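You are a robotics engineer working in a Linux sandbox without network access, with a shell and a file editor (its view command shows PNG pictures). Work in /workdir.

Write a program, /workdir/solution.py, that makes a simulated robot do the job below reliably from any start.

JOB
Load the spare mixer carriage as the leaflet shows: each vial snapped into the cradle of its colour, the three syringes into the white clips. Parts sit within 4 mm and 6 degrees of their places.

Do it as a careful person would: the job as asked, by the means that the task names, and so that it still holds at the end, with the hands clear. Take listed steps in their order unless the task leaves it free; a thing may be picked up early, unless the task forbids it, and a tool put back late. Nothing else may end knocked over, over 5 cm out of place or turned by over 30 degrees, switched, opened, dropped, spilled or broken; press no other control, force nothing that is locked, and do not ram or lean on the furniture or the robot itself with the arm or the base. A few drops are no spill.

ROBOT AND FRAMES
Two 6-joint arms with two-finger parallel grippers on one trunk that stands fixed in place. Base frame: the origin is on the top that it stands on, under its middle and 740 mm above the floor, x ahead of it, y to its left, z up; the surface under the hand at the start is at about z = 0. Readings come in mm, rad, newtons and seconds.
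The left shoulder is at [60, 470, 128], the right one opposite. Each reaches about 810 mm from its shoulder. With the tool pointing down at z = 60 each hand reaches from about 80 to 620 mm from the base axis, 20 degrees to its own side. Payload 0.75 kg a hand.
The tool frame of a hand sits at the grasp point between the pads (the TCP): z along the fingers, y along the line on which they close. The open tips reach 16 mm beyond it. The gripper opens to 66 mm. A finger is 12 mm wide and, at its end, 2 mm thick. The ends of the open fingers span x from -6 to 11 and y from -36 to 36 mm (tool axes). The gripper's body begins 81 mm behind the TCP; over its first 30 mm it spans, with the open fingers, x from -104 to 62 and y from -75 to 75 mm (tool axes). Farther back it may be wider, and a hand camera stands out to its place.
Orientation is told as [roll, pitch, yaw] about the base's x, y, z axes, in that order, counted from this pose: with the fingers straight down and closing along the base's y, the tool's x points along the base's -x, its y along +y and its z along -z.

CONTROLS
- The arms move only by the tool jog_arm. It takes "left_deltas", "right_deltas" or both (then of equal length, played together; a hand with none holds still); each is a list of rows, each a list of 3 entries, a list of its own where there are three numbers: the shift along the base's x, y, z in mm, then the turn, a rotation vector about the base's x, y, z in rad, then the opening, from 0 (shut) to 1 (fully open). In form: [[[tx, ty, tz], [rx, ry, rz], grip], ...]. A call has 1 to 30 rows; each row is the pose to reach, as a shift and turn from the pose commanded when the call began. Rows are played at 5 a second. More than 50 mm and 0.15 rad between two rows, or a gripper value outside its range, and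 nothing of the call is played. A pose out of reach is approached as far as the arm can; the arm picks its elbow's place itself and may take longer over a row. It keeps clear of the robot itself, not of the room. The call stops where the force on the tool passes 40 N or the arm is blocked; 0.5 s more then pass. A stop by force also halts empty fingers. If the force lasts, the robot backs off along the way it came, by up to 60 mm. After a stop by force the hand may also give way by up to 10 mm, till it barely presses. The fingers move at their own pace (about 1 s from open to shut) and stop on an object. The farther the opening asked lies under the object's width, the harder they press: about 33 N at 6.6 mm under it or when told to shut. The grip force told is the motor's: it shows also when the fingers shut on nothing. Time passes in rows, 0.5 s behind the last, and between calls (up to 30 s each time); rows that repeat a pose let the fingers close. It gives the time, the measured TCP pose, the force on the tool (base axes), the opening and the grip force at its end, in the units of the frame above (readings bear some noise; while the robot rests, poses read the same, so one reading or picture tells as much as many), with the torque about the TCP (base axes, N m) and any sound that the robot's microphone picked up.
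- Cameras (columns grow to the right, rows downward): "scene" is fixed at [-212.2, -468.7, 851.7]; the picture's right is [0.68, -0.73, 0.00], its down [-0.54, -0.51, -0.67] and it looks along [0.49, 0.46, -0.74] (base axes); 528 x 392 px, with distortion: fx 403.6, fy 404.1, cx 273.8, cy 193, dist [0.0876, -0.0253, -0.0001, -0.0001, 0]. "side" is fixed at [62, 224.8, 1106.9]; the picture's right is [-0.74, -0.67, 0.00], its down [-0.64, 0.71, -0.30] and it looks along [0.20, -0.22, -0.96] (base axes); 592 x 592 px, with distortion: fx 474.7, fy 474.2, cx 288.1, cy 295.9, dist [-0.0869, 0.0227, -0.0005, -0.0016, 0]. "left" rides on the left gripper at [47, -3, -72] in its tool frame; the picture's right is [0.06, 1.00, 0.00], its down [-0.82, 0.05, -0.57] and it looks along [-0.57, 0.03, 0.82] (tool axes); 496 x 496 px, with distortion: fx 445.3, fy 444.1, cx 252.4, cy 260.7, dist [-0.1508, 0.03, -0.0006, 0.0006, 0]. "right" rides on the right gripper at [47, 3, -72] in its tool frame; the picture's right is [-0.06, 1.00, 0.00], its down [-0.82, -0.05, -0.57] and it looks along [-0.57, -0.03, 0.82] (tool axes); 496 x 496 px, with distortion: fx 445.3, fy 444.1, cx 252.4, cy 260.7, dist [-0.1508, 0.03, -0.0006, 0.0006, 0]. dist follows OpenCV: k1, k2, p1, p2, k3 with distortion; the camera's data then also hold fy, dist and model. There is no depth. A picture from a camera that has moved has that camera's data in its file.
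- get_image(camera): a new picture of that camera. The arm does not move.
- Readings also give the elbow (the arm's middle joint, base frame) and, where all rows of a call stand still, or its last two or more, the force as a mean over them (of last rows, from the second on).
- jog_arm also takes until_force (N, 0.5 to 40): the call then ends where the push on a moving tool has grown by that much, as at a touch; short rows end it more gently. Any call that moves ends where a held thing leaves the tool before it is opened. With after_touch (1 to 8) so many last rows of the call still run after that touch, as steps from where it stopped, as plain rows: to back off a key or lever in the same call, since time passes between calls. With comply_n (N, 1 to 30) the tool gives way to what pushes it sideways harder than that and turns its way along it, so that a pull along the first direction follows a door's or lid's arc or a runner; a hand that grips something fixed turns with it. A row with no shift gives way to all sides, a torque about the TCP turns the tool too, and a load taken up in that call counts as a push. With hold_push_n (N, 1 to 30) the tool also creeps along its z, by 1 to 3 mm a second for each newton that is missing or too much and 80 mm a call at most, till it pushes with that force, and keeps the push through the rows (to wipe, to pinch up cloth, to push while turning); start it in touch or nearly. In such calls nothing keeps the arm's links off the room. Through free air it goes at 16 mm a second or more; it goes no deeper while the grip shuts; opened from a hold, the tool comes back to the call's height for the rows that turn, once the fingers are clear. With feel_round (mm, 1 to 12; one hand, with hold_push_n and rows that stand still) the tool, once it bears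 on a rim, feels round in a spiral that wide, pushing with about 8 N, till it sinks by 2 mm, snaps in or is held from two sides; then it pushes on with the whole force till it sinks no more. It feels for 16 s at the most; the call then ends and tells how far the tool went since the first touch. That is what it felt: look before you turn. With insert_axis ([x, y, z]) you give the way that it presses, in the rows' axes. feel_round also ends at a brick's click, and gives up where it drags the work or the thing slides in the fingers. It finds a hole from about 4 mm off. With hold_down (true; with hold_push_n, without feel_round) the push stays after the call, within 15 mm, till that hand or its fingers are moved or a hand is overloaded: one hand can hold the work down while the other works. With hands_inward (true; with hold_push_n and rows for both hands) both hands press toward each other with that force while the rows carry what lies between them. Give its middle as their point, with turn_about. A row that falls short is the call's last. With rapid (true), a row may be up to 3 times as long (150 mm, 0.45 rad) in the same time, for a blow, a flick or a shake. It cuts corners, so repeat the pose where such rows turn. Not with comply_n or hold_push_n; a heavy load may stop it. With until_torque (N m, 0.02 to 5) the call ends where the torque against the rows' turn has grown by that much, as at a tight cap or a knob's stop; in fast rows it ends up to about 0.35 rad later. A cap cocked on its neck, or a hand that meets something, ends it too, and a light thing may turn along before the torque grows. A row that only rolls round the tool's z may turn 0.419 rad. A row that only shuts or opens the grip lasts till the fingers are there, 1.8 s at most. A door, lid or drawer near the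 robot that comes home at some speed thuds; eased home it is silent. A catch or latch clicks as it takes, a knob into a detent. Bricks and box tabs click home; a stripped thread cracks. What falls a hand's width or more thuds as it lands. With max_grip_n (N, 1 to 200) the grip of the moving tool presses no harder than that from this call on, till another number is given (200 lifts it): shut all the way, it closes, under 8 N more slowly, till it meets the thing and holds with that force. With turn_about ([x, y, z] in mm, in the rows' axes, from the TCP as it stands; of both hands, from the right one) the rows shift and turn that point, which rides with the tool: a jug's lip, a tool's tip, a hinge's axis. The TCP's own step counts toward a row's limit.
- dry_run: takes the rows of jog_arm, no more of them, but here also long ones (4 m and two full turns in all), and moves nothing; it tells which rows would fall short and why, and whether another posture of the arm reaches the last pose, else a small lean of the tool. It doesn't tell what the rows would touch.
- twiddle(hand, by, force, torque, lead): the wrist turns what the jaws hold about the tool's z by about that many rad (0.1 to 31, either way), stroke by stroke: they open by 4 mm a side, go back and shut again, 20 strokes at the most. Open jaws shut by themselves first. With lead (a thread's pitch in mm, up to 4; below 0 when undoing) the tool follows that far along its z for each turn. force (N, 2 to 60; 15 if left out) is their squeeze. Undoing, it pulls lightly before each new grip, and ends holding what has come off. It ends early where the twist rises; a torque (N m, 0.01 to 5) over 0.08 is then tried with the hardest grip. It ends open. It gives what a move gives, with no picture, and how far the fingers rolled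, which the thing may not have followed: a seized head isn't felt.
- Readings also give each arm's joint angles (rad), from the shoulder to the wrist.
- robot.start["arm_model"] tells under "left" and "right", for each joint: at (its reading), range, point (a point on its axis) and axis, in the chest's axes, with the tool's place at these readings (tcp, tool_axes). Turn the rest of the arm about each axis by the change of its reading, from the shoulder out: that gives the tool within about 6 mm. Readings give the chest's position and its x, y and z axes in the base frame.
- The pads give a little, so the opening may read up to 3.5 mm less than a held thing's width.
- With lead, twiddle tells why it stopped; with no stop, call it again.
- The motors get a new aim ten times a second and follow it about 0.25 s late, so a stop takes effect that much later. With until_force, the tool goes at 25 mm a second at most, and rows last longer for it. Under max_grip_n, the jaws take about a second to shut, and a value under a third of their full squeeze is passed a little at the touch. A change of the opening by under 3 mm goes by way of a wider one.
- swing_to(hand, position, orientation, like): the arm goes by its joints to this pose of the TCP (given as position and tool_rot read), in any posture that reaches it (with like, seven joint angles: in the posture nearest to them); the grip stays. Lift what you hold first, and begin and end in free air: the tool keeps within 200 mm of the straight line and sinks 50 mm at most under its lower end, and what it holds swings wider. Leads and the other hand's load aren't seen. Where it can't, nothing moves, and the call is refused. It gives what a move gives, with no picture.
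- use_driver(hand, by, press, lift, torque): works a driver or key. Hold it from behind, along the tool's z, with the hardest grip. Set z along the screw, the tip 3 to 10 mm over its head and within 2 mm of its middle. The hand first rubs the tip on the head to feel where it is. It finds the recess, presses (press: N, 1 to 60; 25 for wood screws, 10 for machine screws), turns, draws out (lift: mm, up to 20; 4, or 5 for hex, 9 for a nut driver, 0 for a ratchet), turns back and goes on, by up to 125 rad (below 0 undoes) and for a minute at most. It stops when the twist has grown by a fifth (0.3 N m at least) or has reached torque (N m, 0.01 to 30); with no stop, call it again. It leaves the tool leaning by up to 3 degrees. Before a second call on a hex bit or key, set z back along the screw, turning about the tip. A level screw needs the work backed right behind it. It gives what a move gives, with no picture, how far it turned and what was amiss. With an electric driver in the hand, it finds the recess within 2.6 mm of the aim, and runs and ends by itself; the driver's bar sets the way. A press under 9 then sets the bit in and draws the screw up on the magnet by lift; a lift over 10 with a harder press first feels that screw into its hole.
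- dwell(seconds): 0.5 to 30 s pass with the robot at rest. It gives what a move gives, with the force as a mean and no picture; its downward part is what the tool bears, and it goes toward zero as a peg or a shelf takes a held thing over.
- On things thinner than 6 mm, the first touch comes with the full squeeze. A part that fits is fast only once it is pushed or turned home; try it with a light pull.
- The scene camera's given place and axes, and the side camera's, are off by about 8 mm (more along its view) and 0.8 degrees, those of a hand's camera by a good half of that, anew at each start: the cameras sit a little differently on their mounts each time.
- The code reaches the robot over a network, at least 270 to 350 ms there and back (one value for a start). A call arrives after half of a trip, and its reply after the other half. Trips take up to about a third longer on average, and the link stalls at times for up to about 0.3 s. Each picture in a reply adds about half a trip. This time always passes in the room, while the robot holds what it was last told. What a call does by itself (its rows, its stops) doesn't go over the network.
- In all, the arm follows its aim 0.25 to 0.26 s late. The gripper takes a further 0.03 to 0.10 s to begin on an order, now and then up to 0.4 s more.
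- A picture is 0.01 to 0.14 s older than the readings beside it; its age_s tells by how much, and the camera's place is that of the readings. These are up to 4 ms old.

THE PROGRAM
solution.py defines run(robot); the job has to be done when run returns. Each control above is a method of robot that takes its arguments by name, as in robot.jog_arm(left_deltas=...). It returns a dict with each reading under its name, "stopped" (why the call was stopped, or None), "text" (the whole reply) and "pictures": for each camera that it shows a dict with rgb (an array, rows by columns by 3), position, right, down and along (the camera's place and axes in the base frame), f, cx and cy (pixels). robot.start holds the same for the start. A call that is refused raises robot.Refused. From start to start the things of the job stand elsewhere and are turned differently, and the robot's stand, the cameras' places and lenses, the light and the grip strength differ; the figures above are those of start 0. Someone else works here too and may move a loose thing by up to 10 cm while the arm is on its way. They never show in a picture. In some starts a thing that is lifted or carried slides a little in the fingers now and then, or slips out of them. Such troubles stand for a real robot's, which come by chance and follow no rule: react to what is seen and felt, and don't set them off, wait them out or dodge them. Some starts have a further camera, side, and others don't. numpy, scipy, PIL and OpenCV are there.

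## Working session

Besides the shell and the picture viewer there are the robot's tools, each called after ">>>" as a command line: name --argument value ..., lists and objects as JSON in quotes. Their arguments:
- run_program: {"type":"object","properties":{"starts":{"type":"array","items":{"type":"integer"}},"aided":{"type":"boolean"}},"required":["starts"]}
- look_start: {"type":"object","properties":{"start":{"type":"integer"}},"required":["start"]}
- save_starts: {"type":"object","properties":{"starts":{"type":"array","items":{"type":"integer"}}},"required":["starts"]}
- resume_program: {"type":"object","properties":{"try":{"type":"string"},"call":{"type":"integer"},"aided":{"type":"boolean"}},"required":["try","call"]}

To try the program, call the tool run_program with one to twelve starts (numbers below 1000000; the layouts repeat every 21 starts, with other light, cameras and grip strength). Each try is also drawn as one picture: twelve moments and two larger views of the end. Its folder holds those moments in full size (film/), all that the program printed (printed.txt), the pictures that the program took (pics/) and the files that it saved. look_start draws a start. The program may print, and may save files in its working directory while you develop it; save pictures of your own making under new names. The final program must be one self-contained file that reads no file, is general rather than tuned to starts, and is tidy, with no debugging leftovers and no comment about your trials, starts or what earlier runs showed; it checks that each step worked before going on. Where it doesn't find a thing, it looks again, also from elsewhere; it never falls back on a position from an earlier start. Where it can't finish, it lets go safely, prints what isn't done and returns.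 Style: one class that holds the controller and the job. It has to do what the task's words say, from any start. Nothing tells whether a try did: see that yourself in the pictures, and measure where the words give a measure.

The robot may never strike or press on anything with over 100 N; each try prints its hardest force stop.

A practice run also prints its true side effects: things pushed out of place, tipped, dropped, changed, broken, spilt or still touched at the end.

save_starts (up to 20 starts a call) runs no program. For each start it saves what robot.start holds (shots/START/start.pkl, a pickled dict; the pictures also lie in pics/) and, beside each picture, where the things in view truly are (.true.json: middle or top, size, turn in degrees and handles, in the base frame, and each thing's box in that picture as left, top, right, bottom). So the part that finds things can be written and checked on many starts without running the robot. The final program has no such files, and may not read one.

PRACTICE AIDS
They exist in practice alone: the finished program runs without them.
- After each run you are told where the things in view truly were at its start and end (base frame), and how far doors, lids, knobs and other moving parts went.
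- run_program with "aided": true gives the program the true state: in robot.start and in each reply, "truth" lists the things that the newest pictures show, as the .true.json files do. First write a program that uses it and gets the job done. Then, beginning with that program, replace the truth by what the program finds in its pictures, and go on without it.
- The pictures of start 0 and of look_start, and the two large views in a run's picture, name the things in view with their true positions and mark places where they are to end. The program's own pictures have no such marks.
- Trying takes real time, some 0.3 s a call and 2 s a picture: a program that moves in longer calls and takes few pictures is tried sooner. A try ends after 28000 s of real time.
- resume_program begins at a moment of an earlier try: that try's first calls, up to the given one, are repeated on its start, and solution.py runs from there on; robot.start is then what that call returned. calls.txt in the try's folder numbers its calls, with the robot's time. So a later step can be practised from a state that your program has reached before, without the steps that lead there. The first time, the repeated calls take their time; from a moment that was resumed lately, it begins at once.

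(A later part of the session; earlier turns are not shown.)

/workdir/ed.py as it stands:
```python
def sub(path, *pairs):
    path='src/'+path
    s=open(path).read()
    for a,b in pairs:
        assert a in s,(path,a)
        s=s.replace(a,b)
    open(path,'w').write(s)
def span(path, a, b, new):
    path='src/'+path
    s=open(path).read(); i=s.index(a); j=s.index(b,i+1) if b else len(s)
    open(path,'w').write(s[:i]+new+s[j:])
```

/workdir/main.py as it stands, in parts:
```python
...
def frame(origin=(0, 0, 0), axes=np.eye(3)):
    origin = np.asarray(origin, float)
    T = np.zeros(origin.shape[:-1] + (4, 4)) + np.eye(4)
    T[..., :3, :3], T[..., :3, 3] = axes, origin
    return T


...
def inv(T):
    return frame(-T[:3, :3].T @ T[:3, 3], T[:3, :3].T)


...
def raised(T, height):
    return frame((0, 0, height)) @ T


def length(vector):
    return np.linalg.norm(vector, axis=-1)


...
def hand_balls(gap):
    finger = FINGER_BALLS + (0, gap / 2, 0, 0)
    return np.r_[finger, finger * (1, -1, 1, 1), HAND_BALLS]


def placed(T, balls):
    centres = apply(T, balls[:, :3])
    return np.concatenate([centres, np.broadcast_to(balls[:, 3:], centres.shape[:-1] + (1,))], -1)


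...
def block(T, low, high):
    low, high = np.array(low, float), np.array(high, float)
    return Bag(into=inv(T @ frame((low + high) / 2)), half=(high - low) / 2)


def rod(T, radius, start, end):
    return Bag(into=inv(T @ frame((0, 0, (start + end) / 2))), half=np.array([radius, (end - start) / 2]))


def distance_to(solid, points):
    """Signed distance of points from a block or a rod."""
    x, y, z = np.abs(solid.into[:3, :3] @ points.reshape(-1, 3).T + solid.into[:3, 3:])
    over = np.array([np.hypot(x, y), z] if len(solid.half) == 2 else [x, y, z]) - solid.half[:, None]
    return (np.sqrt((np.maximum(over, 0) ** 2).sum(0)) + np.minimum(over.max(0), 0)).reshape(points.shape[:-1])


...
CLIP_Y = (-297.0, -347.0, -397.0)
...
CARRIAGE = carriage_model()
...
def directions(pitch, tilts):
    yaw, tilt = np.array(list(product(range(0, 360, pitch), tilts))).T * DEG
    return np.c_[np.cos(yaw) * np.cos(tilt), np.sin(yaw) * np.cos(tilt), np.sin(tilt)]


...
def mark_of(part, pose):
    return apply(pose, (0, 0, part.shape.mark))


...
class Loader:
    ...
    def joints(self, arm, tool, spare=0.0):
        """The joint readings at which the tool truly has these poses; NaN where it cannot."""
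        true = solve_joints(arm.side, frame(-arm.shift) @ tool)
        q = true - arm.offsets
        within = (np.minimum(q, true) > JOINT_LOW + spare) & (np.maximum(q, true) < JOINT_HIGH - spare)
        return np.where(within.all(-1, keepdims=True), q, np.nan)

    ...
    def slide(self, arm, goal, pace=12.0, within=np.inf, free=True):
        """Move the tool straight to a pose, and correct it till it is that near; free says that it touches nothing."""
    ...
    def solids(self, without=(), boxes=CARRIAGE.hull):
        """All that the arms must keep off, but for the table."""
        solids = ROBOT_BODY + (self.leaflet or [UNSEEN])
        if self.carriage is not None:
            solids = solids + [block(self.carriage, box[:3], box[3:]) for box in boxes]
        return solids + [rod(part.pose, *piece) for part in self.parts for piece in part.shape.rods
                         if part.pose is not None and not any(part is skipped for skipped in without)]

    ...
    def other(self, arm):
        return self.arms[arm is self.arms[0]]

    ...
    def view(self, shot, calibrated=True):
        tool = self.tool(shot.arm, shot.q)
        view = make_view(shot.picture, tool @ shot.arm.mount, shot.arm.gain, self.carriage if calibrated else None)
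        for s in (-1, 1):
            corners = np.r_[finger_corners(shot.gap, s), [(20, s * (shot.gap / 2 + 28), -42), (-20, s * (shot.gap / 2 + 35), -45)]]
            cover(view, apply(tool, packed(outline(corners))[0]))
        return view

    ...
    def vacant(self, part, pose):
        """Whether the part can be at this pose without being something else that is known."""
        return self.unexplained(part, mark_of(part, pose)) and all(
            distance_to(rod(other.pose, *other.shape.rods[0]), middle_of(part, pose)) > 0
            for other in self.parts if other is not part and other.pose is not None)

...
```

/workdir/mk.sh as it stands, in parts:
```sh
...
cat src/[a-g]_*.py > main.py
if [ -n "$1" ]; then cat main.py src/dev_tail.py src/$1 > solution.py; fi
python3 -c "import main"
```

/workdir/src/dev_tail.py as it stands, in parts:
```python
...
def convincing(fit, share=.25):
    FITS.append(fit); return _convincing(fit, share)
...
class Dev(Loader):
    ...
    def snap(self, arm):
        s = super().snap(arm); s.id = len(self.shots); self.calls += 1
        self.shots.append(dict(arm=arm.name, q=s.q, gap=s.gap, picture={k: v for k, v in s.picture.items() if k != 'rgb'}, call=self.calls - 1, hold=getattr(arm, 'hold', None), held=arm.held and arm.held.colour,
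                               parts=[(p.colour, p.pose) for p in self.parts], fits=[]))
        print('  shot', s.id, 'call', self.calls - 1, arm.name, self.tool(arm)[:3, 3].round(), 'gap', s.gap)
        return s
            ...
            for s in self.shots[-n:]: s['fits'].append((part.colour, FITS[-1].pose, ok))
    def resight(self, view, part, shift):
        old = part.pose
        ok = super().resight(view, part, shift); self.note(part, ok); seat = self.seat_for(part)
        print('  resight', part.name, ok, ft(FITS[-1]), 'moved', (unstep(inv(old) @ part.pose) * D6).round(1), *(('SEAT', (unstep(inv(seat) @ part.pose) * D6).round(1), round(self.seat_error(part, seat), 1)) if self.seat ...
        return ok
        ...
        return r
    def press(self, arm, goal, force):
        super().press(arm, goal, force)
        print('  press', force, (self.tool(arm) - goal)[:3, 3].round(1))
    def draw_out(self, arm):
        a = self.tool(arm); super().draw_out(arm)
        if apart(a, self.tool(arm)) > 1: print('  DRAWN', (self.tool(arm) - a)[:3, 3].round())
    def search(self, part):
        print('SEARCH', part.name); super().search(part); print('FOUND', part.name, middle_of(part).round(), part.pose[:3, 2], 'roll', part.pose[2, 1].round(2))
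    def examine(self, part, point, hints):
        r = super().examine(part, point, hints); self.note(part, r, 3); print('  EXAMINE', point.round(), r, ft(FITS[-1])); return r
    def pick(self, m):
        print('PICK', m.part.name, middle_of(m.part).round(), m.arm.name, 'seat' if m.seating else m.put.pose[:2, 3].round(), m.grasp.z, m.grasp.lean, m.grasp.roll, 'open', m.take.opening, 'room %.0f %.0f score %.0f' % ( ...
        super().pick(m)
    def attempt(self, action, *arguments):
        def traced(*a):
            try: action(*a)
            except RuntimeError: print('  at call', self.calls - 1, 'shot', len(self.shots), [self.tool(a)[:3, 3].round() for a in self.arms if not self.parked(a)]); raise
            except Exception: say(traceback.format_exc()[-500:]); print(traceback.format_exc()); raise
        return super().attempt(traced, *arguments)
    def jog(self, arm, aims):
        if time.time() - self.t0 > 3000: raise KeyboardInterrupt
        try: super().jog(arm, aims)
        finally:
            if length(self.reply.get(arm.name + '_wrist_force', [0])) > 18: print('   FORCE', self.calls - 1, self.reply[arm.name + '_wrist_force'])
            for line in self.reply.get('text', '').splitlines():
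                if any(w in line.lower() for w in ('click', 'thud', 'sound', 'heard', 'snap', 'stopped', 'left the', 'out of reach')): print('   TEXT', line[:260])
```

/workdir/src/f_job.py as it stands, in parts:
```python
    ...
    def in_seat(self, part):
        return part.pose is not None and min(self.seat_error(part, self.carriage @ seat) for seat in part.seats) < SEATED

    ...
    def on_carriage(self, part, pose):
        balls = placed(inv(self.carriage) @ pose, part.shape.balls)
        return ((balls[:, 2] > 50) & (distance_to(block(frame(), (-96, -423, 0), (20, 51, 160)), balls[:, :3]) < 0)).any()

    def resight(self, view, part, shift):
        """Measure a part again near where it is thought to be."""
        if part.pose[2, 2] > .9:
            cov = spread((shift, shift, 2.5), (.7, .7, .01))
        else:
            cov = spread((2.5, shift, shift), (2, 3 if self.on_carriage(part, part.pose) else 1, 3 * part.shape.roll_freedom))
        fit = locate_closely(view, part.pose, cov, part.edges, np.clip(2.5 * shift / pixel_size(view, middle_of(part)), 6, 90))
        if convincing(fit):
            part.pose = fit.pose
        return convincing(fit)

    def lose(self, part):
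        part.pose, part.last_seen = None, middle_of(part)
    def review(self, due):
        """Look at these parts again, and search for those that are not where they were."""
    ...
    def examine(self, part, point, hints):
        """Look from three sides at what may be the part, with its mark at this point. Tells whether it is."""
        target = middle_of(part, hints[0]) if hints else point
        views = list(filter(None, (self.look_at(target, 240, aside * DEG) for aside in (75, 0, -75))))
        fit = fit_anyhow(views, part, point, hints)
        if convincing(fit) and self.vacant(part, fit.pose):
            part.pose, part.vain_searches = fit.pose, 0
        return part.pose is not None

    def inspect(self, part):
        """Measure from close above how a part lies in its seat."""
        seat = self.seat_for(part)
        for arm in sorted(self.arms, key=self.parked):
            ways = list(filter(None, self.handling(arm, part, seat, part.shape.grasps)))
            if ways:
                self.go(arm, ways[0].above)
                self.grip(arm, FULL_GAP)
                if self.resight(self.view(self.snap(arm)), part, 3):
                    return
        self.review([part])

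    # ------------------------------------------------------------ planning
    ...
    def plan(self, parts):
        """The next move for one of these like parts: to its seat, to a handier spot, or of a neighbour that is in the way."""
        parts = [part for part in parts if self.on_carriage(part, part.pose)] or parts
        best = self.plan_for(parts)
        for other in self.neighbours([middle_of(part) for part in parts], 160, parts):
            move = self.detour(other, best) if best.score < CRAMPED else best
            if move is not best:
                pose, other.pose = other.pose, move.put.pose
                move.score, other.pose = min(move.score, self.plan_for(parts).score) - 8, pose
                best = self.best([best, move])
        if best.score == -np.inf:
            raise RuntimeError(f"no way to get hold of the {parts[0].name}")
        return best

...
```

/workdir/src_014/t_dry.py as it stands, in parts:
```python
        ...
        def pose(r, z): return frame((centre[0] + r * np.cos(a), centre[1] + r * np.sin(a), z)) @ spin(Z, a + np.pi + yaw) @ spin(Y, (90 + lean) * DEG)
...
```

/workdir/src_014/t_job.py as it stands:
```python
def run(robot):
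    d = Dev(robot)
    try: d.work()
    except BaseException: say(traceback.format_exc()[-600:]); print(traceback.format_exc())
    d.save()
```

View /workdir/v/a.png

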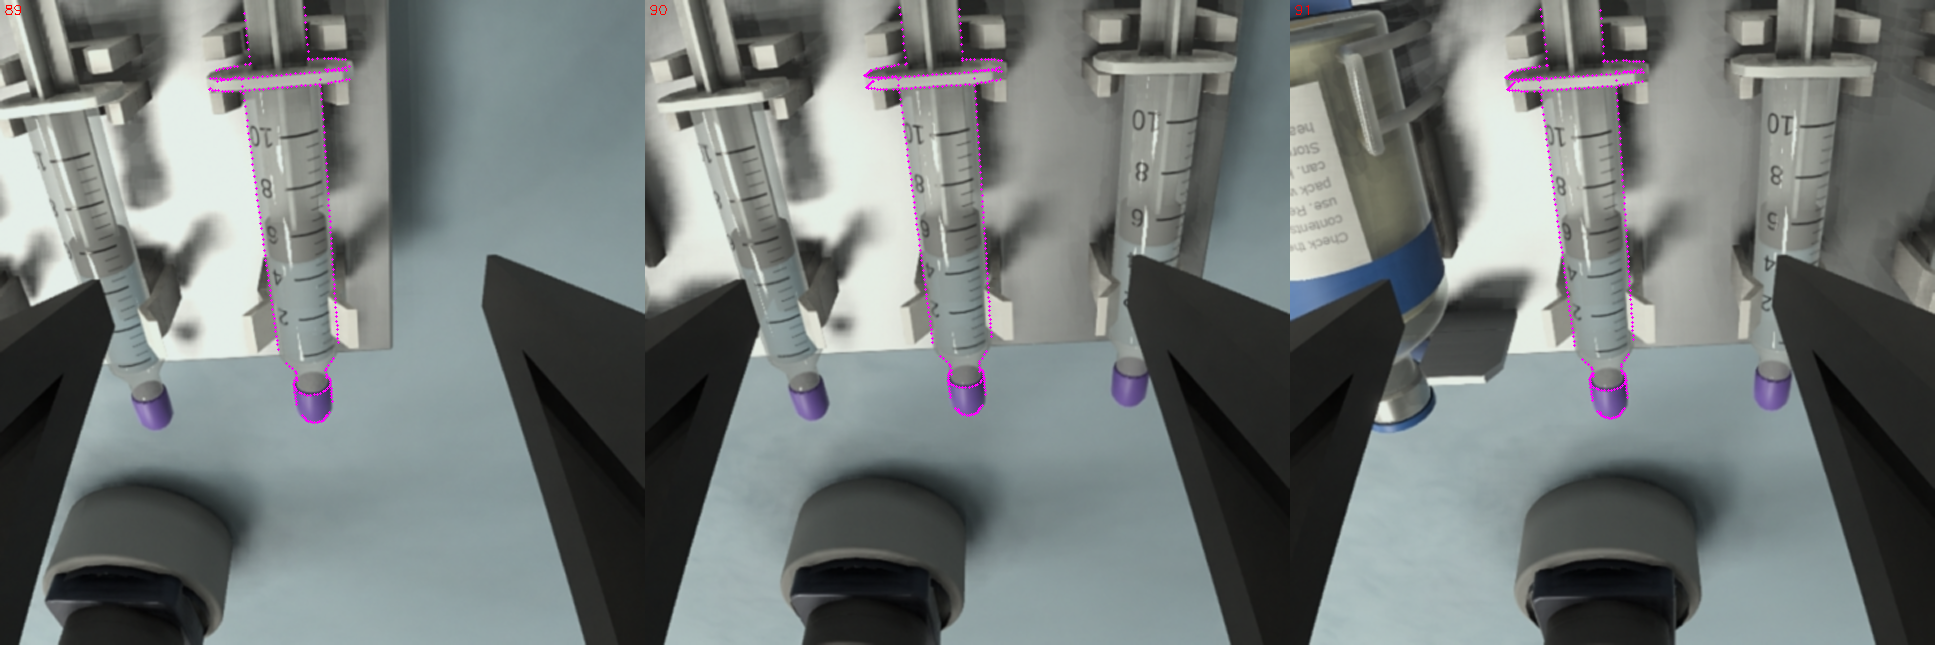

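```bash
cd /workdir; cat > e1.py <<'E'
from ed import *
span('f_job.py','    def draw_out(','    def press(','''    def draw_out(self, arm):
        """If the held part reaches under the carriage or its load, slide it out along the table."""
        tool, part = raised(self.tool(arm), 1), arm.held
        balls = placed(tool, np.r_[placed(arm.hold, part.shape.balls), hand_balls(arm.gap)])
        shifts = directions(10, [0])[:, None] * np.arange(0, 150, 5)[:, None]

        def room(solids, height):
            centres = balls[:, :3] + (0, 0, height) + shifts[:, :, None]
            return np.array([(distance_to(solid, centres) - balls[:, 3]).min(2) for solid in solids])

        overhead = [block(self.carriage, CARRIAGE.hull[0][:3], CARRIAGE.hull[0][3:])]
        overhead += [rod(other.pose, *other.shape.rods[0]) for other in self.parts if self.in_seat(other)]
        lifting = np.min([room(overhead, height) for height in (0, 25, 50)], (0, 1))
        if lifting[0, 0] < 5:
            sliding = room(self.solids([part]), 0)
            reached = np.isfinite(self.joints(arm, frame(shifts) @ tool)[..., 0])
            passable = (reached & (sliding > np.minimum(sliding[..., :1], 7) - 2).all(0)).cumprod(1)
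            ways = shifts[passable * lifting > 10]
            if not len(ways):
                raise RuntimeError(f"the {part.name} cannot be drawn out from under the carriage")
            way = ways[(length(ways) + length(np.cross(ways, part.pose[:3, 2]))).argmin()]
            self.slide(arm, frame(way) @ tool, pace=6, free=False)

''')
sub('f_job.py',
('''    def resight(self, view, part, shift):
''','''    def behind_clips(self, part):
        """Whether the part lies near where the plungers of seated syringes stick out."""
        balls = placed(inv(self.carriage) @ part.pose, part.shape.balls)
        return distance_to(block(frame(), (20, CLIP_Y[-1], 0), (42, CLIP_Y[0], 80)), balls[:, :3]).min() < 40

    def resight(self, view, part, shift, share=.25):
'''),
('''        if convincing(fit):
            part.pose = fit.pose
        return convincing(fit)

    def lose''','''        if convincing(fit, share):
            part.pose = fit.pose
        return convincing(fit, share)

    def lose'''),
('''                if self.resight(self.view(self.snap(arm)), part, 3):
                    return
        self.review([part])
''','''                if self.resight(self.view(self.snap(arm)), part, 3, share=.42):
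                    return
        if not self.examine(part, mark_of(part, part.pose), [part.pose]):
            self.search(part)
'''),
('''        if convincing(fit) and self.vacant(part, fit.pose):
            part.pose, part.vain_searches = fit.pose, 0
        return part.pose is not None
''','''        if not convincing(fit) or not self.vacant(part, fit.pose):
            return False
        part.pose, part.vain_searches = fit.pose, 0
        return True
'''),
('''        parts = [part for part in parts if self.on_carriage(part, part.pose)] or parts
''','''        parts = [part for part in parts if self.on_carriage(part, part.pose)] or list(filter(self.behind_clips, parts)) or parts
'''))
sub('dev_tail.py',('def resight(self, view, part, shift):','def resight(self, view, part, shift, share=.25):'),('super().resight(view, part, shift)','super().resight(view, part, shift, share)'))
E
python3 e1.py; ./mk.sh t_job.py; cat zp.py; time python3 zp.py 2>&1 | cut -c1-220 | tail -24
```

```text
from dv import *
import time,sys
LF=pickle.load(open('leaf.pkl','rb'))
def world(k,rng=None):
    l=Loader(Bag(start={},Refused=KeyError)); l.carriage,TR=truth(k); l.set_leaflet(LF[k]); sy=sorted([P for c,P in TR if c=='purple'],key=lambda P:P[1,3])
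    for a in l.arms:
        a.q=PARKED; a.gap=66
        if rng: a.offsets=rng.normal(size=6)*[.5,.3,.3,2,1.2,3]*DEG
    for p in l.parts: p.pose=sy.pop(0) if p.colour=='purple' else dict(TR)[p.colour]
    return l
if __name__=='__main__':
  for k in list(map(int,sys.argv[1:])) or range(20):
    l=world(k); out=[]; t=time.time()
    for c in (*COLOURS,'purple'):
        for _ in range(8):
            if not l.loose(c): break
            try: m=l.plan(l.loose(c))
            except RuntimeError as e: out.append(c[0]+' FAIL'); break
            p=m.part
            if m.score<-12: out.append('%s%s%s%d/%d/%d r%.0f,%.0f s%.0f'%(p.colour[0],m.arm.name[0].upper(),'' if m.seating else '*',m.grasp.z,m.grasp.lean,m.grasp.roll,m.take.room,m.put.room,m.score))
            p.pose=m.put.pose
    print(k,' | '.join(out),round(time.time()-t,1))
0 yL-2/45/0 r12,76 s-18 | pR28/0/-10 r8,58 s-29 1.7
1 pR*66/0/0 r17,70 s-20 2.0
2 gL*24/90/0 r16,56 s-24 | pR*94/20/0 r16,52 s-32 2.8
3 gL4/20/0 r27,16 s-13 | bL*24/90/0 r84,84 s-19 6.1
4 bL*24/90/0 r84,83 s-18 12.4
5 gL*24/90/0 r17,82 s-22 2.9
6 gL*24/90/0 r40,84 s-28 | gL4/20/0 r34,11 s-16 | yL0/35/0 r15,22 s-13 | pR28/28/0 r19,70 s-13 23.2
7 pR28/28/0 r13,71 s-16 1.1
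8 pR28/0/0 r9,57 s-20 1.1
9 yL*59/45/0 r21,43 s-24 | rL*24/90/0 r30,83 s-16 3.6
10 bL*24/90/0 r30,81 s-17 | pR28/0/-10 r16,52 s-20 3.4
11 pR*94/0/0 r18,56 s-23 1.3
12 yL0/35/0 r11,64 s-14 | pR*94/0/0 r44,33 s-19 1.7
13 pR*-25/0/0 r20,56 s-21 | pR*94/0/0 r42,42 s-18 2.5
14 yL*59/65/0 r24,87 s-23 | pR28/0/-10 r12,50 s-34 2.2
15 rL*24/90/0 r15,65 s-20 2.0
16 gL4/20/0 r42,11 s-14 | pR28/0/0 r13,50 s-16 1.0
17 rL*24/90/0 r28,63 s-22 2.3
18 rL-2/45/0 r13,76 s-15 | pR28/0/-10 r19,62 s-18 1.1
19 bL-2/45/0 r18,65 s-16 | pR*66/0/0 r20,26 s-21 1.7
real	1m16.733s
user	1m20.648s
sys	0m3.704s
```

>>> run_program --starts '[33,21,22,23,24,26,27,30]'

```text
start 33: the program ran to its end; ended at 807 s after 346 calls; force stops 0; side effects: none; picture: runs/016_start33/film.png
truly, at the start (base frame, mm): green-capped vial middle [261.0, 287.0, 55.0], turned -98.0 degrees; yellow-capped vial middle [245.0, 20.0, 55.0], turned 145.0 degrees; red-capped vial middle [436.0, 79.0, 55.0], turned -137.0 degrees; blue-capped vial middle [467.0, 340.0, 55.0], turned -109.0 degrees; diluent syringe middle [257.0, -277.0, 9.0], turned -100.0 degrees; diluent syringe middle [365.0, -351.0, 9.0], turned -84.0 degrees; diluent syringe middle [414.0, -449.0, 9.0], turned -79.0 degrees; yellow cradle right clip middle [366.0, 79.0, 82.0], turned to -0.0 degrees (shut 0.0, open 14.0); red cradle left clip middle [366.0, 56.0, 82.0], turned to -0.0 degrees (shut 0.0, open 14.0); yellow cradle left clip middle [366.0, 133.0, 82.0], turned to -0.0 degrees (shut 0.0, open 14.0); red cradle right clip middle [366.0, 2.0, 82.0], turned to -0.0 degrees (shut 0.0, open 14.0); carriage third clip right jaw middle [303.0, -224.0, 68.0], turned to -0.0 degrees (shut 0.0, open 14.0);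 carriage third clip left jaw middle [303.0, -204.0, 68.0], turned to -0.0 degrees (shut 0.0, open 14.0); carriage second clip right jaw middle [303.0, -174.0, 68.0], turned to -0.0 degrees (shut 0.0, open 14.0); green cradle right clip middle [366.0, 156.0, 82.0], turned to -0.0 degrees (shut 0.0, open 14.0); blue cradle left clip middle [366.0, -21.0, 82.0], turned to -0.0 degrees (shut 0.0, open 14.0)
truly, at the end (base frame, mm): green-capped vial middle [327.0, 183.0, 74.0], turned 90.0 degrees; yellow-capped vial middle [327.0, 106.0, 74.0], turned -90.0 degrees; red-capped vial middle [326.0, 29.0, 74.0], turned 90.0 degrees; blue-capped vial middle [326.0, -48.0, 74.0], turned 90.0 degrees; diluent syringe middle [336.0, -214.0, 71.0], turned -90.0 degrees; diluent syringe middle [336.0, -114.0, 71.0], turned -90.0 degrees; diluent syringe middle [335.0, -164.0, 71.0], turned -90.0 degrees; carriage third clip right jaw middle [303.0, -224.0, 68.0], turned to -0.0 degrees (shut 0.0, open 14.0); green cradle left clip middle [366.0, 210.0, 82.0], turned to -0.0 degrees (shut 0.0, open 14.0); carriage third clip left jaw middle [303.0, -204.0, 68.0], turned to -0.0 degrees (shut 0.0, open 14.0)
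truly, parts that move: yellow cradle right clip turns from 0 (shut) to 14 (open) degrees: -0 at the start, -0 to 4 on the way, -0 at the end; red cradle left clip turns from 0 (shut) to 14 (open) degrees: -0 at the start, -0 to 6.3 on the way, -0 at the end; yellow cradle left clip turns from 0 (shut) to 14 (open) degrees: -0 at the start, -0 to 4.5 on the way, -0 at the end; red cradle right clip turns from 0 (shut) to 14 (open) degrees: -0 at the start, -0 to 6.1 on the way, -0 at the end; carriage third clip right jaw turns from 0 (shut) to 14 (open) degrees: -0 at the start, -0 to 0.7 on the way, -0 at the end; carriage third clip left jaw turns from 0 (shut) to 14 (open) degrees: -0 at the start, -0 to 1.1 on the way, -0 at the end; carriage second clip right jaw turns from 0 (shut) to 14 (open) degrees: -0 at the start, -0 to 1.4 on the way, -0 at the end; green cradle right clip turns from 0 (shut) to 14 (open) degrees: -0 at the start, -0 to 4.9 on the way, -0 at the end
The carriage is loaded.

start 21: the program ran to its end; ended at 758 s after 332 calls; force stops 0; side effects: none; picture: runs/016_start21/film.png
truly, at the start (base frame, mm): green-capped vial middle [318.0, 468.0, 55.0], turned 74.0 degrees; yellow-capped vial middle [371.0, 70.0, 55.0], turned -135.0 degrees; red-capped vial middle [346.0, 373.0, 55.0], turned 31.0 degrees; blue-capped vial middle [419.0, 227.0, 55.0], turned -56.0 degrees; diluent syringe middle [274.0, -279.0, 9.0], turned -88.0 degrees; diluent syringe middle [263.0, -334.0, 9.0], turned -90.0 degrees; diluent syringe middle [272.0, -406.0, 9.0], turned -80.0 degrees; blue cradle right clip middle [316.0, -75.0, 82.0], turned to -0.0 degrees (shut 0.0, open 14.0); blue cradle left clip middle [316.0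, -21.0, 82.0], turned to -0.0 degrees (shut 0.0, open 14.0); green cradle left clip middle [316.0, 210.0, 82.0], turned to -0.0 degrees (shut 0.0, open 14.0); green cradle right clip middle [316.0, 156.0, 82.0], turned to -0.0 degrees (shut 0.0, open 14.0); red cradle right clip middle [316.0, 2.0, 82.0], turned to -0.0 degrees (shut 0.0, open 14.0); yellow cradle left clip middle [316.0, 133.0, 82.0], turned to -0.0 degrees (shut 0.0, open 14.0); yellow cradle right clip middle [316.0, 79.0, 82.0], turned to -0.0 degrees (shut 0.0, open 14.0); red cradle left clip middle [316.0, 56.0, 82.0], turned to -0.0 degrees (shut 0.0, open 14.0); leaflet middle [588.0, -40.0, 133.0], turned -94.0 degrees
truly, at the end (base frame, mm): green-capped vial middle [277.0, 183.0, 74.0], turned -90.0 degrees; yellow-capped vial middle [277.0, 106.0, 74.0], turned -90.0 degrees; red-capped vial middle [276.0, 29.0, 74.0], turned -90.0 degrees; blue-capped vial middle [276.0, -48.0, 74.0], turned -90.0 degrees; diluent syringe middle [285.0, -214.0, 71.0], turned -90.0 degrees; diluent syringe middle [285.0, -114.0, 71.0], turned -90.0 degrees; diluent syringe middle [285.0, -164.0, 71.0], turned -90.0 degrees; green cradle left clip middle [316.0, 210.0, 82.0], turned to -0.0 degrees (shut 0.0, open 14.0)
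truly, parts that move: blue cradle right clip turns from 0 (shut) to 14 (open) degrees: -0 at the start, -0 to 3.4 on the way, -0 at the end; blue cradle left clip turns from 0 (shut) to 14 (open) degrees: -0 at the start, -0 to 3.8 on the way, -0 at the end; green cradle left clip turns from 0 (shut) to 14 (open) degrees: -0 at the start, -0 to 5.6 on the way, -0 at the end; green cradle right clip turns from 0 (shut) to 14 (open) degrees: -0 at the start, -0 to 4.8 on the way, -0 at the end; red cradle right clip turns from 0 (shut) to 14 (open) degrees: -0 at the start, -0 to 4.4 on the way, -0 at the end; yellow cradle left clip turns from 0 (shut) to 14 (open) degrees: -0 at the start, -0 to 4.9 on the way, -0 at the end; yellow cradle right clip turns from 0 (shut) to 14 (open) degrees: -0 at the start, -0 to 4.1 on the way, -0 at the end; red cradle left clip turns from 0 (shut) to 14 (open) degrees: -0 at the start, -0 to 4.8 on the way, -0 at the end
Trouble: the left arm was stopped in row 9 (left hand): the held thing left the tool; the commanded pose is no
The carriage is loaded.

start 22: the program ran to its end; ended at 997 s after 439 calls; force stops 0; side effects: none; picture: runs/016_start22/film.png
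truly, at the start (base frame, mm): green-capped vial middle [219.0, 178.0, 55.0], turned -176.0 degrees; yellow-capped vial middle [244.0, -58.0, 55.0], turned 8.0 degrees; red-capped vial middle [378.0, 211.0, 55.0], turned -95.0 degrees; blue-capped vial middle [435.0, -34.0, 55.0], turned 37.0 degrees; diluent syringe middle [266.0, -365.0, 9.0], turned -89.0 degrees; diluent syringe middle [292.0, -467.0, 9.0], turned -84.0 degrees; diluent syringe middle [245.0, -560.0, 9.0], turned -83.0 degrees; carriage third clip left jaw middle [303.0, -304.0, 68.0], turned to -0.0 degrees (shut 0.0, open 14.0); carriage third clip right jaw middle [303.0, -324.0, 68.0], turned to -0.0 degrees (shut 0.0, open 14.0); carriage second clip right jaw middle [303.0, -274.0, 68.0], turned to -0.0 degrees (shut 0.0, open 14.0); carriage second clip left jaw middle [303.0, -254.0, 68.0], turned to -0.0 degrees (shut 0.0, open 14.0); carriage first clip right jaw middle [303.0, -224.0, 68.0], turned to -0.0 degrees (shut 0.0, open 14.0); carriage first clip left jaw middle [303.0, -204.0, 68.0], turned to -0.0 degrees (shut 0.0, open 14.0); blue cradle right clip middle [366.0, -175.0, 82.0], turned to -0.0 degrees (shut 0.0, open 14.0); blue cradle left clip middle [366.0, -121.0, 82.0], turned to -0.0 degrees (shut 0.0, open 14.0); red cradle right clip middle [366.0, -98.0, 82.0], turned to -0.0 degrees (shut 0.0, open 14.0)
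truly, at the end (base frame, mm): green-capped vial middle [326.0, 83.0, 74.0], turned 90.0 degrees; yellow-capped vial middle [327.0, 6.0, 75.0], turned 90.0 degrees; red-capped vial middle [327.0, -71.0, 74.0], turned 90.0 degrees; blue-capped vial middle [327.0, -148.0, 74.0], turned 90.0 degrees; diluent syringe middle [335.0, -314.0, 71.0], turned -90.0 degrees; diluent syringe middle [334.0, -264.0, 71.0], turned -90.0 degrees; diluent syringe middle [335.0, -214.0, 71.0], turned -90.0 degrees; carriage third clip left jaw middle [303.0, -304.0, 68.0], turned to -0.0 degrees (shut 0.0, open 14.0); carriage second clip left jaw middle [303.0, -254.0, 68.0], turned to -0.0 degrees (shut 0.0, open 14.0); carriage first clip left jaw middle [303.0, -204.0, 68.0], turned to -0.0 degrees (shut 0.0, open 14.0)
truly, parts that move: carriage third clip left jaw turns from 0 (shut) to 14 (open) degrees: -0 at the start, -0 to 1.4 on the way, -0 at the end; carriage third clip right jaw turns from 0 (shut) to 14 (open) degrees: -0 at the start, -0 to 1.4 on the way, -0 at the end; carriage second clip right jaw turns from 0 (shut) to 14 (open) degrees: -0 at the start, -0 to -0 on the way, -0 at the end; carriage second clip left jaw turns from 0 (shut) to 14 (open) degrees: -0 at the start, -0 to 1.1 on the way, -0 at the end; carriage first clip right jaw turns from 0 (shut) to 14 (open) degrees: -0 at the start, -0 to 0.2 on the way, -0 at the end; carriage first clip left jaw turns from 0 (shut) to 14 (open) degrees: -0 at the start, -0 to 0.2 on the way, -0 at the end; blue cradle right clip turns from 0 (shut) to 14 (open) degrees: -0 at the start, -0 to 4 on the way, -0 at the end; blue cradle left clip turns from 0 (shut) to 14 (open) degrees: -0 at the start, -0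 to 4.9 on the way, -0 at the end
Trouble: the yellow vial has slid too far in the fingers
Trouble: the red vial has slid too far in the fingers
Trouble: the red vial has slid too far in the fingers
The carriage is loaded.

start 23: the program ran to its end; ended at 796 s after 354 calls; force stops 0; side effects: none; picture: runs/016_start23/film.png
truly, at the start (base frame, mm): green-capped vial middle [190.0, 421.0, 55.0], turned 8.0 degrees; yellow-capped vial middle [210.0, 123.0, 55.0], turned -179.0 degrees; red-capped vial middle [381.0, 385.0, 55.0], turned 43.0 degrees; blue-capped vial middle [415.0, 300.0, 55.0], turned 85.0 degrees; diluent syringe middle [307.0, -269.0, 9.0], turned -93.0 degrees; diluent syringe middle [432.0, -360.0, 9.0], turned -93.0 degrees; diluent syringe middle [258.0, -420.0, 9.0], turned -103.0 degrees; green cradle left clip middle [366.0, 210.0, 82.0], turned to -0.0 degrees (shut 0.0, open 14.0); green cradle right clip middle [366.0, 156.0, 82.0], turned to -0.0 degrees (shut 0.0, open 14.0); yellow cradle left clip middle [366.0, 133.0, 82.0], turned to -0.0 degrees (shut 0.0, open 14.0); yellow cradle right clip middle [366.0, 79.0, 82.0], turned to -0.0 degrees (shut 0.0, open 14.0); red cradle left clip middle [366.0, 56.0, 82.0], turned to -0.0 degrees (shut 0.0, open 14.0); red cradle right clip middle [366.0, 2.0, 82.0], turned to -0.0 degrees (shut 0.0, open 14.0); blue cradle left clip middle [366.0, -21.0, 82.0], turned to -0.0 degrees (shut 0.0, open 14.0); carriage third clip right jaw middle [303.0, -224.0, 68.0], turned to -0.0 degrees (shut 0.0, open 14.0); blue cradle right clip middle [366.0, -75.0, 82.0], turned to -0.0 degrees (shut 0.0, open 14.0)
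truly, at the end (base frame, mm): green-capped vial middle [327.0, 183.0, 75.0], turned -90.0 degrees; yellow-capped vial middle [327.0, 106.0, 75.0], turned 90.0 degrees; red-capped vial middle [327.0, 29.0, 75.0], turned -90.0 degrees; blue-capped vial middle [327.0, -48.0, 75.0], turned 90.0 degrees; diluent syringe middle [336.0, -214.0, 71.0], turned -90.0 degrees; diluent syringe middle [334.0, -114.0, 71.0], turned -90.0 degrees; diluent syringe middle [334.0, -164.0, 71.0], turned -90.0 degrees; carriage third clip right jaw middle [303.0, -224.0, 68.0], turned to -0.0 degrees (shut 0.0, open 14.0); green cradle left clip middle [366.0, 210.0, 82.0], turned to -0.0 degrees (shut 0.0, open 14.0); carriage third clip left jaw middle [303.0, -204.0, 68.0], turned to -0.0 degrees (shut 0.0, open 14.0)
truly, parts that move: green cradle left clip turns from 0 (shut) to 14 (open) degrees: -0 at the start, -0 to 4 on the way, -0 at the end; green cradle right clip turns from 0 (shut) to 14 (open) degrees: -0 at the start, -0 to 4.3 on the way, -0 at the end; yellow cradle left clip turns from 0 (shut) to 14 (open) degrees: -0 at the start, -0 to 5.3 on the way, -0 at the end; yellow cradle right clip turns from 0 (shut) to 14 (open) degrees: -0 at the start, -0 to 5.8 on the way, -0 at the end; red cradle left clip turns from 0 (shut) to 14 (open) degrees: -0 at the start, -0 to 4.8 on the way, -0 at the end; red cradle right clip turns from 0 (shut) to 14 (open) degrees: -0 at the start, -0 to 7.4 on the way, -0 at the end; blue cradle left clip turns from 0 (shut) to 14 (open) degrees: -0 at the start, -0 to 7.2 on the way, -0 at the end; carriage third clip right jaw turns from 0 (shut) to 14 (open) degrees: -0 at the start, -0 to 1.2 on the way, -0 at the end
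The carriage is loaded.

start 24: the program ran to its end; ended at 808 s after 360 calls; force stops 0; side effects: none; picture: runs/016_start24/film.png
truly, at the start (base frame, mm): green-capped vial middle [430.0, 258.0, 55.0], turned 92.0 degrees; yellow-capped vial middle [266.0, 116.0, 55.0], turned 46.0 degrees; red-capped vial middle [582.0, 339.0, 55.0], turned -37.0 degrees; blue-capped vial middle [335.0, 365.0, 55.0], turned 108.0 degrees; diluent syringe middle [500.0, -369.0, 9.0], turned -95.0 degrees; diluent syringe middle [397.0, -439.0, 9.0], turned -99.0 degrees; diluent syringe middle [418.0, -566.0, 9.0], turned -113.0 degrees; carriage second clip left jaw middle [353.0, -254.0, 68.0], turned to -0.0 degrees (shut 0.0, open 14.0); carriage first clip right jaw middle [353.0, -224.0, 68.0], turned to -0.0 degrees (shut 0.0, open 14.0); carriage second clip right jaw middle [353.0, -274.0, 68.0], turned to -0.0 degrees (shut 0.0, open 14.0); green cradle right clip middle [416.0, 56.0, 82.0], turned to -0.0 degrees (shut 0.0, open 14.0); green cradle left clip middle [416.0, 110.0, 82.0], turned to -0.0 degrees (shut 0.0, open 14.0); carriage first clip left jaw middle [353.0, -204.0, 68.0], turned to -0.0 degrees (shut 0.0, open 14.0); yellow cradle left clip middle [416.0, 33.0, 82.0], turned to -0.0 degrees (shut 0.0, open 14.0); carriage third clip left jaw middle [353.0, -304.0, 68.0], turned to -0.0 degrees (shut 0.0, open 14.0); blue cradle right clip middle [416.0, -175.0, 82.0], turned to -0.0 degrees (shut 0.0, open 14.0)
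truly, at the end (base frame, mm): green-capped vial middle [377.0, 83.0, 74.0], turned 90.0 degrees; yellow-capped vial middle [377.0, 6.0, 75.0], turned -90.0 degrees; red-capped vial middle [376.0, -71.0, 74.0], turned -90.0 degrees; blue-capped vial middle [377.0, -148.0, 74.0], turned -90.0 degrees; diluent syringe middle [385.0, -214.0, 71.0], turned -90.0 degrees; diluent syringe middle [384.0, -264.0, 71.0], turned -90.0 degrees; diluent syringe middle [385.0, -314.0, 71.0], turned -90.0 degrees; carriage third clip left jaw middle [353.0, -304.0, 68.0], turned to -0.0 degrees (shut 0.0, open 14.0); carriage second clip left jaw middle [353.0, -254.0, 68.0], turned to -0.0 degrees (shut 0.0, open 14.0); carriage first clip left jaw middle [353.0, -204.0, 68.0], turned to -0.0 degrees (shut 0.0, open 14.0)
truly, parts that move: carriage second clip left jaw turns from 0 (shut) to 14 (open) degrees: -0 at the start, -0 to 1.1 on the way, -0 at the end; carriage first clip right jaw turns from 0 (shut) to 14 (open) degrees: -0 at the start, -0 to 0.3 on the way, -0 at the end; carriage second clip right jaw turns from 0 (shut) to 14 (open) degrees: -0 at the start, -0 to 3 on the way, -0 at the end; green cradle right clip turns from 0 (shut) to 14 (open) degrees: -0 at the start, -0 to 7.6 on the way, -0 at the end; green cradle left clip turns from 0 (shut) to 14 (open) degrees: -0 at the start, -0 to 3.6 on the way, -0 at the end; carriage first clip left jaw turns from 0 (shut) to 14 (open) degrees: -0 at the start, -0 to 1.3 on the way, -0 at the end; yellow cradle left clip turns from 0 (shut) to 14 (open) degrees: -0 at the start, -0 to 4.9 on the way, -0 at the end; carriage third clip left jaw turns from 0 (shut) to 14 (open) degrees: -0 at the start, -0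 to 2.4 on the way, -0 at the end
The carriage is loaded.

start 26: the program ran to its end; ended at 757 s after 334 calls; force stops 0; side effects: none; picture: runs/016_start26/film.png
truly, at the start (base frame, mm): green-capped vial middle [245.0, 122.0, 55.0], turned -140.0 degrees; yellow-capped vial middle [151.0, 170.0, 55.0], turned 140.0 degrees; red-capped vial middle [551.0, 349.0, 55.0], turned 156.0 degrees; blue-capped vial middle [410.0, 252.0, 55.0], turned -113.0 degrees; diluent syringe middle [242.0, -280.0, 9.0], turned -94.0 degrees; diluent syringe middle [454.0, -288.0, 9.0], turned -95.0 degrees; diluent syringe middle [476.0, -444.0, 9.0], turned -112.0 degrees; yellow cradle left clip middle [366.0, 133.0, 82.0], turned to -0.0 degrees (shut 0.0, open 14.0); green cradle right clip middle [366.0, 156.0, 82.0], turned to -0.0 degrees (shut 0.0, open 14.0); yellow cradle right clip middle [366.0, 79.0, 82.0], turned to -0.0 degrees (shut 0.0, open 14.0); red cradle left clip middle [366.0, 56.0, 82.0], turned to -0.0 degrees (shut 0.0, open 14.0); carriage second clip right jaw middle [303.0, -174.0, 68.0], turned to -0.0 degrees (shut 0.0, open 14.0); carriage third clip left jaw middle [303.0, -204.0, 68.0], turned to -0.0 degrees (shut 0.0, open 14.0); carriage second clip left jaw middle [303.0, -154.0, 68.0], turned to -0.0 degrees (shut 0.0, open 14.0); carriage third clip right jaw middle [303.0, -224.0, 68.0], turned to -0.0 degrees (shut 0.0, open 14.0); carriage first clip right jaw middle [303.0, -124.0, 68.0], turned to -0.0 degrees (shut 0.0, open 14.0)
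truly, at the end (base frame, mm): green-capped vial middle [327.0, 183.0, 75.0], turned 90.0 degrees; yellow-capped vial middle [327.0, 106.0, 74.0], turned -90.0 degrees; red-capped vial middle [326.0, 29.0, 74.0], turned 90.0 degrees; blue-capped vial middle [326.0, -48.0, 75.0], turned -90.0 degrees; diluent syringe middle [336.0, -213.0, 71.0], turned -90.0 degrees; diluent syringe middle [335.0, -164.0, 71.0], turned -90.0 degrees; diluent syringe middle [335.0, -114.0, 71.0], turned -90.0 degrees; carriage third clip right jaw middle [303.0, -224.0, 68.0], turned to -0.0 degrees (shut 0.0, open 14.0); carriage third clip left jaw middle [303.0, -204.0, 68.0], turned to -0.0 degrees (shut 0.0, open 14.0); green cradle left clip middle [366.0, 210.0, 82.0], turned to -0.0 degrees (shut 0.0, open 14.0)
truly, parts that move: yellow cradle left clip turns from 0 (shut) to 14 (open) degrees: -0 at the start, -0 to 7.2 on the way, -0 at the end; green cradle right clip turns from 0 (shut) to 14 (open) degrees: -0 at the start, -0 to 6.9 on the way, -0 at the end; yellow cradle right clip turns from 0 (shut) to 14 (open) degrees: -0 at the start, -0 to 2.9 on the way, -0 at the end; red cradle left clip turns from 0 (shut) to 14 (open) degrees: -0 at the start, -0 to 5 on the way, -0 at the end; carriage second clip right jaw turns from 0 (shut) to 14 (open) degrees: -0 at the start, -0 to 3.1 on the way, -0 at the end; carriage third clip left jaw turns from 0 (shut) to 14 (open) degrees: -0 at the start, -0 to 2.5 on the way, -0 at the end; carriage second clip left jaw turns from 0 (shut) to 14 (open) degrees: -0 at the start, -0 to 0.8 on the way, -0 at the end; carriage third clip right jaw turns from 0 (shut) to 14 (open) degrees: -0 at the start, -0 to 1.9 on the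 way, -0 at the end
The carriage is loaded.

start 27: the program ran to its end; ended at 833 s after 345 calls; force stops 0; side effects: none; picture: runs/016_start27/film.png
truly, at the start (base frame, mm): green-capped vial middle [218.0, 425.0, 55.0], turned 81.0 degrees; yellow-capped vial middle [559.0, 328.0, 55.0], turned 94.0 degrees; red-capped vial middle [502.0, 459.0, 55.0], turned 172.0 degrees; blue-capped vial middle [252.0, 221.0, 55.0], turned -154.0 degrees; diluent syringe middle [315.0, -240.0, 9.0], turned -74.0 degrees; diluent syringe middle [504.0, -294.0, 9.0], turned -67.0 degrees; diluent syringe middle [271.0, -374.0, 9.0], turned -57.0 degrees; yellow cradle left clip middle [416.0, 183.0, 82.0], turned to -0.0 degrees (shut 0.0, open 14.0); green cradle right clip middle [416.0, 206.0, 82.0], turned to -0.0 degrees (shut 0.0, open 14.0); yellow cradle right clip middle [416.0, 129.0, 82.0], turned to -0.0 degrees (shut 0.0, open 14.0); red cradle left clip middle [416.0, 106.0, 82.0], turned to -0.0 degrees (shut 0.0, open 14.0); green cradle left clip middle [416.0, 260.0, 82.0], turned to -0.0 degrees (shut 0.0, open 14.0); red cradle right clip middle [416.0, 52.0, 82.0], turned to -0.0 degrees (shut 0.0, open 14.0); blue cradle left clip middle [416.0, 29.0, 82.0], turned to -0.0 degrees (shut 0.0, open 14.0); blue cradle right clip middle [416.0, -25.0, 82.0], turned to -0.0 degrees (shut 0.0, open 14.0); carriage first clip left jaw middle [353.0, -54.0, 68.0], turned to -0.0 degrees (shut 0.0, open 14.0)
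truly, at the end (base frame, mm): green-capped vial middle [377.0, 233.0, 75.0], turned 90.0 degrees; yellow-capped vial middle [377.0, 156.0, 74.0], turned 90.0 degrees; red-capped vial middle [377.0, 79.0, 74.0], turned 90.0 degrees; blue-capped vial middle [377.0, 2.0, 74.0], turned 90.0 degrees; diluent syringe middle [385.0, -164.0, 71.0], turned -90.0 degrees; diluent syringe middle [385.0, -114.0, 71.0], turned -90.0 degrees; diluent syringe middle [385.0, -64.0, 71.0], turned -90.0 degrees; green cradle left clip middle [416.0, 260.0, 82.0], turned to -0.0 degrees (shut 0.0, open 14.0)
truly, parts that move: yellow cradle left clip turns from 0 (shut) to 14 (open) degrees: -0 at the start, -0 to 4.8 on the way, -0 at the end; green cradle right clip turns from 0 (shut) to 14 (open) degrees: -0 at the start, -0 to 6 on the way, -0 at the end; yellow cradle right clip turns from 0 (shut) to 14 (open) degrees: -0 at the start, -0 to 3.8 on the way, -0 at the end; red cradle left clip turns from 0 (shut) to 14 (open) degrees: -0 at the start, -0 to 4.5 on the way, -0 at the end; green cradle left clip turns from 0 (shut) to 14 (open) degrees: -0 at the start, -0 to 6.2 on the way, -0 at the end; red cradle right clip turns from 0 (shut) to 14 (open) degrees: -0 at the start, -0 to 3.4 on the way, -0 at the end; blue cradle left clip turns from 0 (shut) to 14 (open) degrees: -0 at the start, -0 to 4 on the way, -0 at the end; blue cradle right clip turns from 0 (shut) to 14 (open) degrees: -0 at the start, -0 to 7.1 on the way, -0 at the end
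The carriage is loaded.

start 30: the program ran to its end; ended at 743 s after 323 calls; force stops 0; side effects: none; picture: runs/016_start30/film.png
truly, at the start (base frame, mm): green-capped vial middle [270.0, 397.0, 55.0], turned -177.0 degrees; yellow-capped vial middle [499.0, -12.0, 55.0], turned -154.0 degrees; red-capped vial middle [481.0, 235.0, 55.0], turned -22.0 degrees; blue-capped vial middle [429.0, 561.0, 55.0], turned 72.0 degrees; diluent syringe middle [524.0, -124.0, 9.0], turned -113.0 degrees; diluent syringe middle [505.0, -263.0, 9.0], turned -103.0 degrees; diluent syringe middle [292.0, -377.0, 9.0], turned -103.0 degrees; carriage second clip right jaw middle [353.0, -124.0, 68.0], turned to -0.0 degrees (shut 0.0, open 14.0); carriage second clip left jaw middle [353.0, -104.0, 68.0], turned to -0.0 degrees (shut 0.0, open 14.0); carriage third clip left jaw middle [353.0, -154.0, 68.0], turned to -0.0 degrees (shut 0.0, open 14.0); carriage third clip right jaw middle [353.0, -174.0, 68.0], turned to -0.0 degrees (shut 0.0, open 14.0); carriage first clip right jaw middle [353.0, -74.0, 68.0], turned to -0.0 degrees (shut 0.0, open 14.0); carriage first clip left jaw middle [353.0, -54.0, 68.0], turned to -0.0 degrees (shut 0.0, open 14.0); blue cradle right clip middle [416.0, -25.0, 82.0], turned to -0.0 degrees (shut 0.0, open 14.0); blue cradle left clip middle [416.0, 29.0, 82.0], turned to -0.0 degrees (shut 0.0, open 14.0); red cradle right clip middle [416.0, 52.0, 82.0], turned to -0.0 degrees (shut 0.0, open 14.0)
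truly, at the end (base frame, mm): green-capped vial middle [377.0, 233.0, 75.0], turned 90.0 degrees; yellow-capped vial middle [377.0, 156.0, 75.0], turned 90.0 degrees; red-capped vial middle [377.0, 79.0, 75.0], turned -90.0 degrees; blue-capped vial middle [377.0, 2.0, 74.0], turned 90.0 degrees; diluent syringe middle [385.0, -64.0, 71.0], turned -90.0 degrees; diluent syringe middle [384.0, -164.0, 71.0], turned -90.0 degrees; diluent syringe middle [385.0, -114.0, 71.0], turned -90.0 degrees; green cradle left clip middle [416.0, 260.0, 82.0], turned to -0.0 degrees (shut 0.0, open 14.0); green cradle right clip middle [416.0, 206.0, 82.0], turned to -0.0 degrees (shut 0.0, open 14.0)
truly, parts that move: carriage second clip right jaw turns from 0 (shut) to 14 (open) degrees: -0 at the start, -0 to 0.3 on the way, -0 at the end; carriage second clip left jaw turns from 0 (shut) to 14 (open) degrees: -0 at the start, -0 to -0 on the way, -0 at the end; carriage third clip left jaw turns from 0 (shut) to 14 (open) degrees: -0 at the start, -0 to 0.3 on the way, -0 at the end; carriage third clip right jaw turns from 0 (shut) to 14 (open) degrees: -0 at the start, -0 to 2.4 on the way, -0 at the end; carriage first clip right jaw turns from 0 (shut) to 14 (open) degrees: -0 at the start, -0 to 0.7 on the way, -0 at the end; carriage first clip left jaw turns from 0 (shut) to 14 (open) degrees: -0 at the start, -0 to 0.4 on the way, -0 at the end; blue cradle right clip turns from 0 (shut) to 14 (open) degrees: -0 at the start, -0 to 4.6 on the way, -0 at the end; blue cradle left clip turns from 0 (shut) to 14 (open) degrees: -0 at the start, -0 to 6.5 on the way, -0 at the end
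The carriage is loaded.
```

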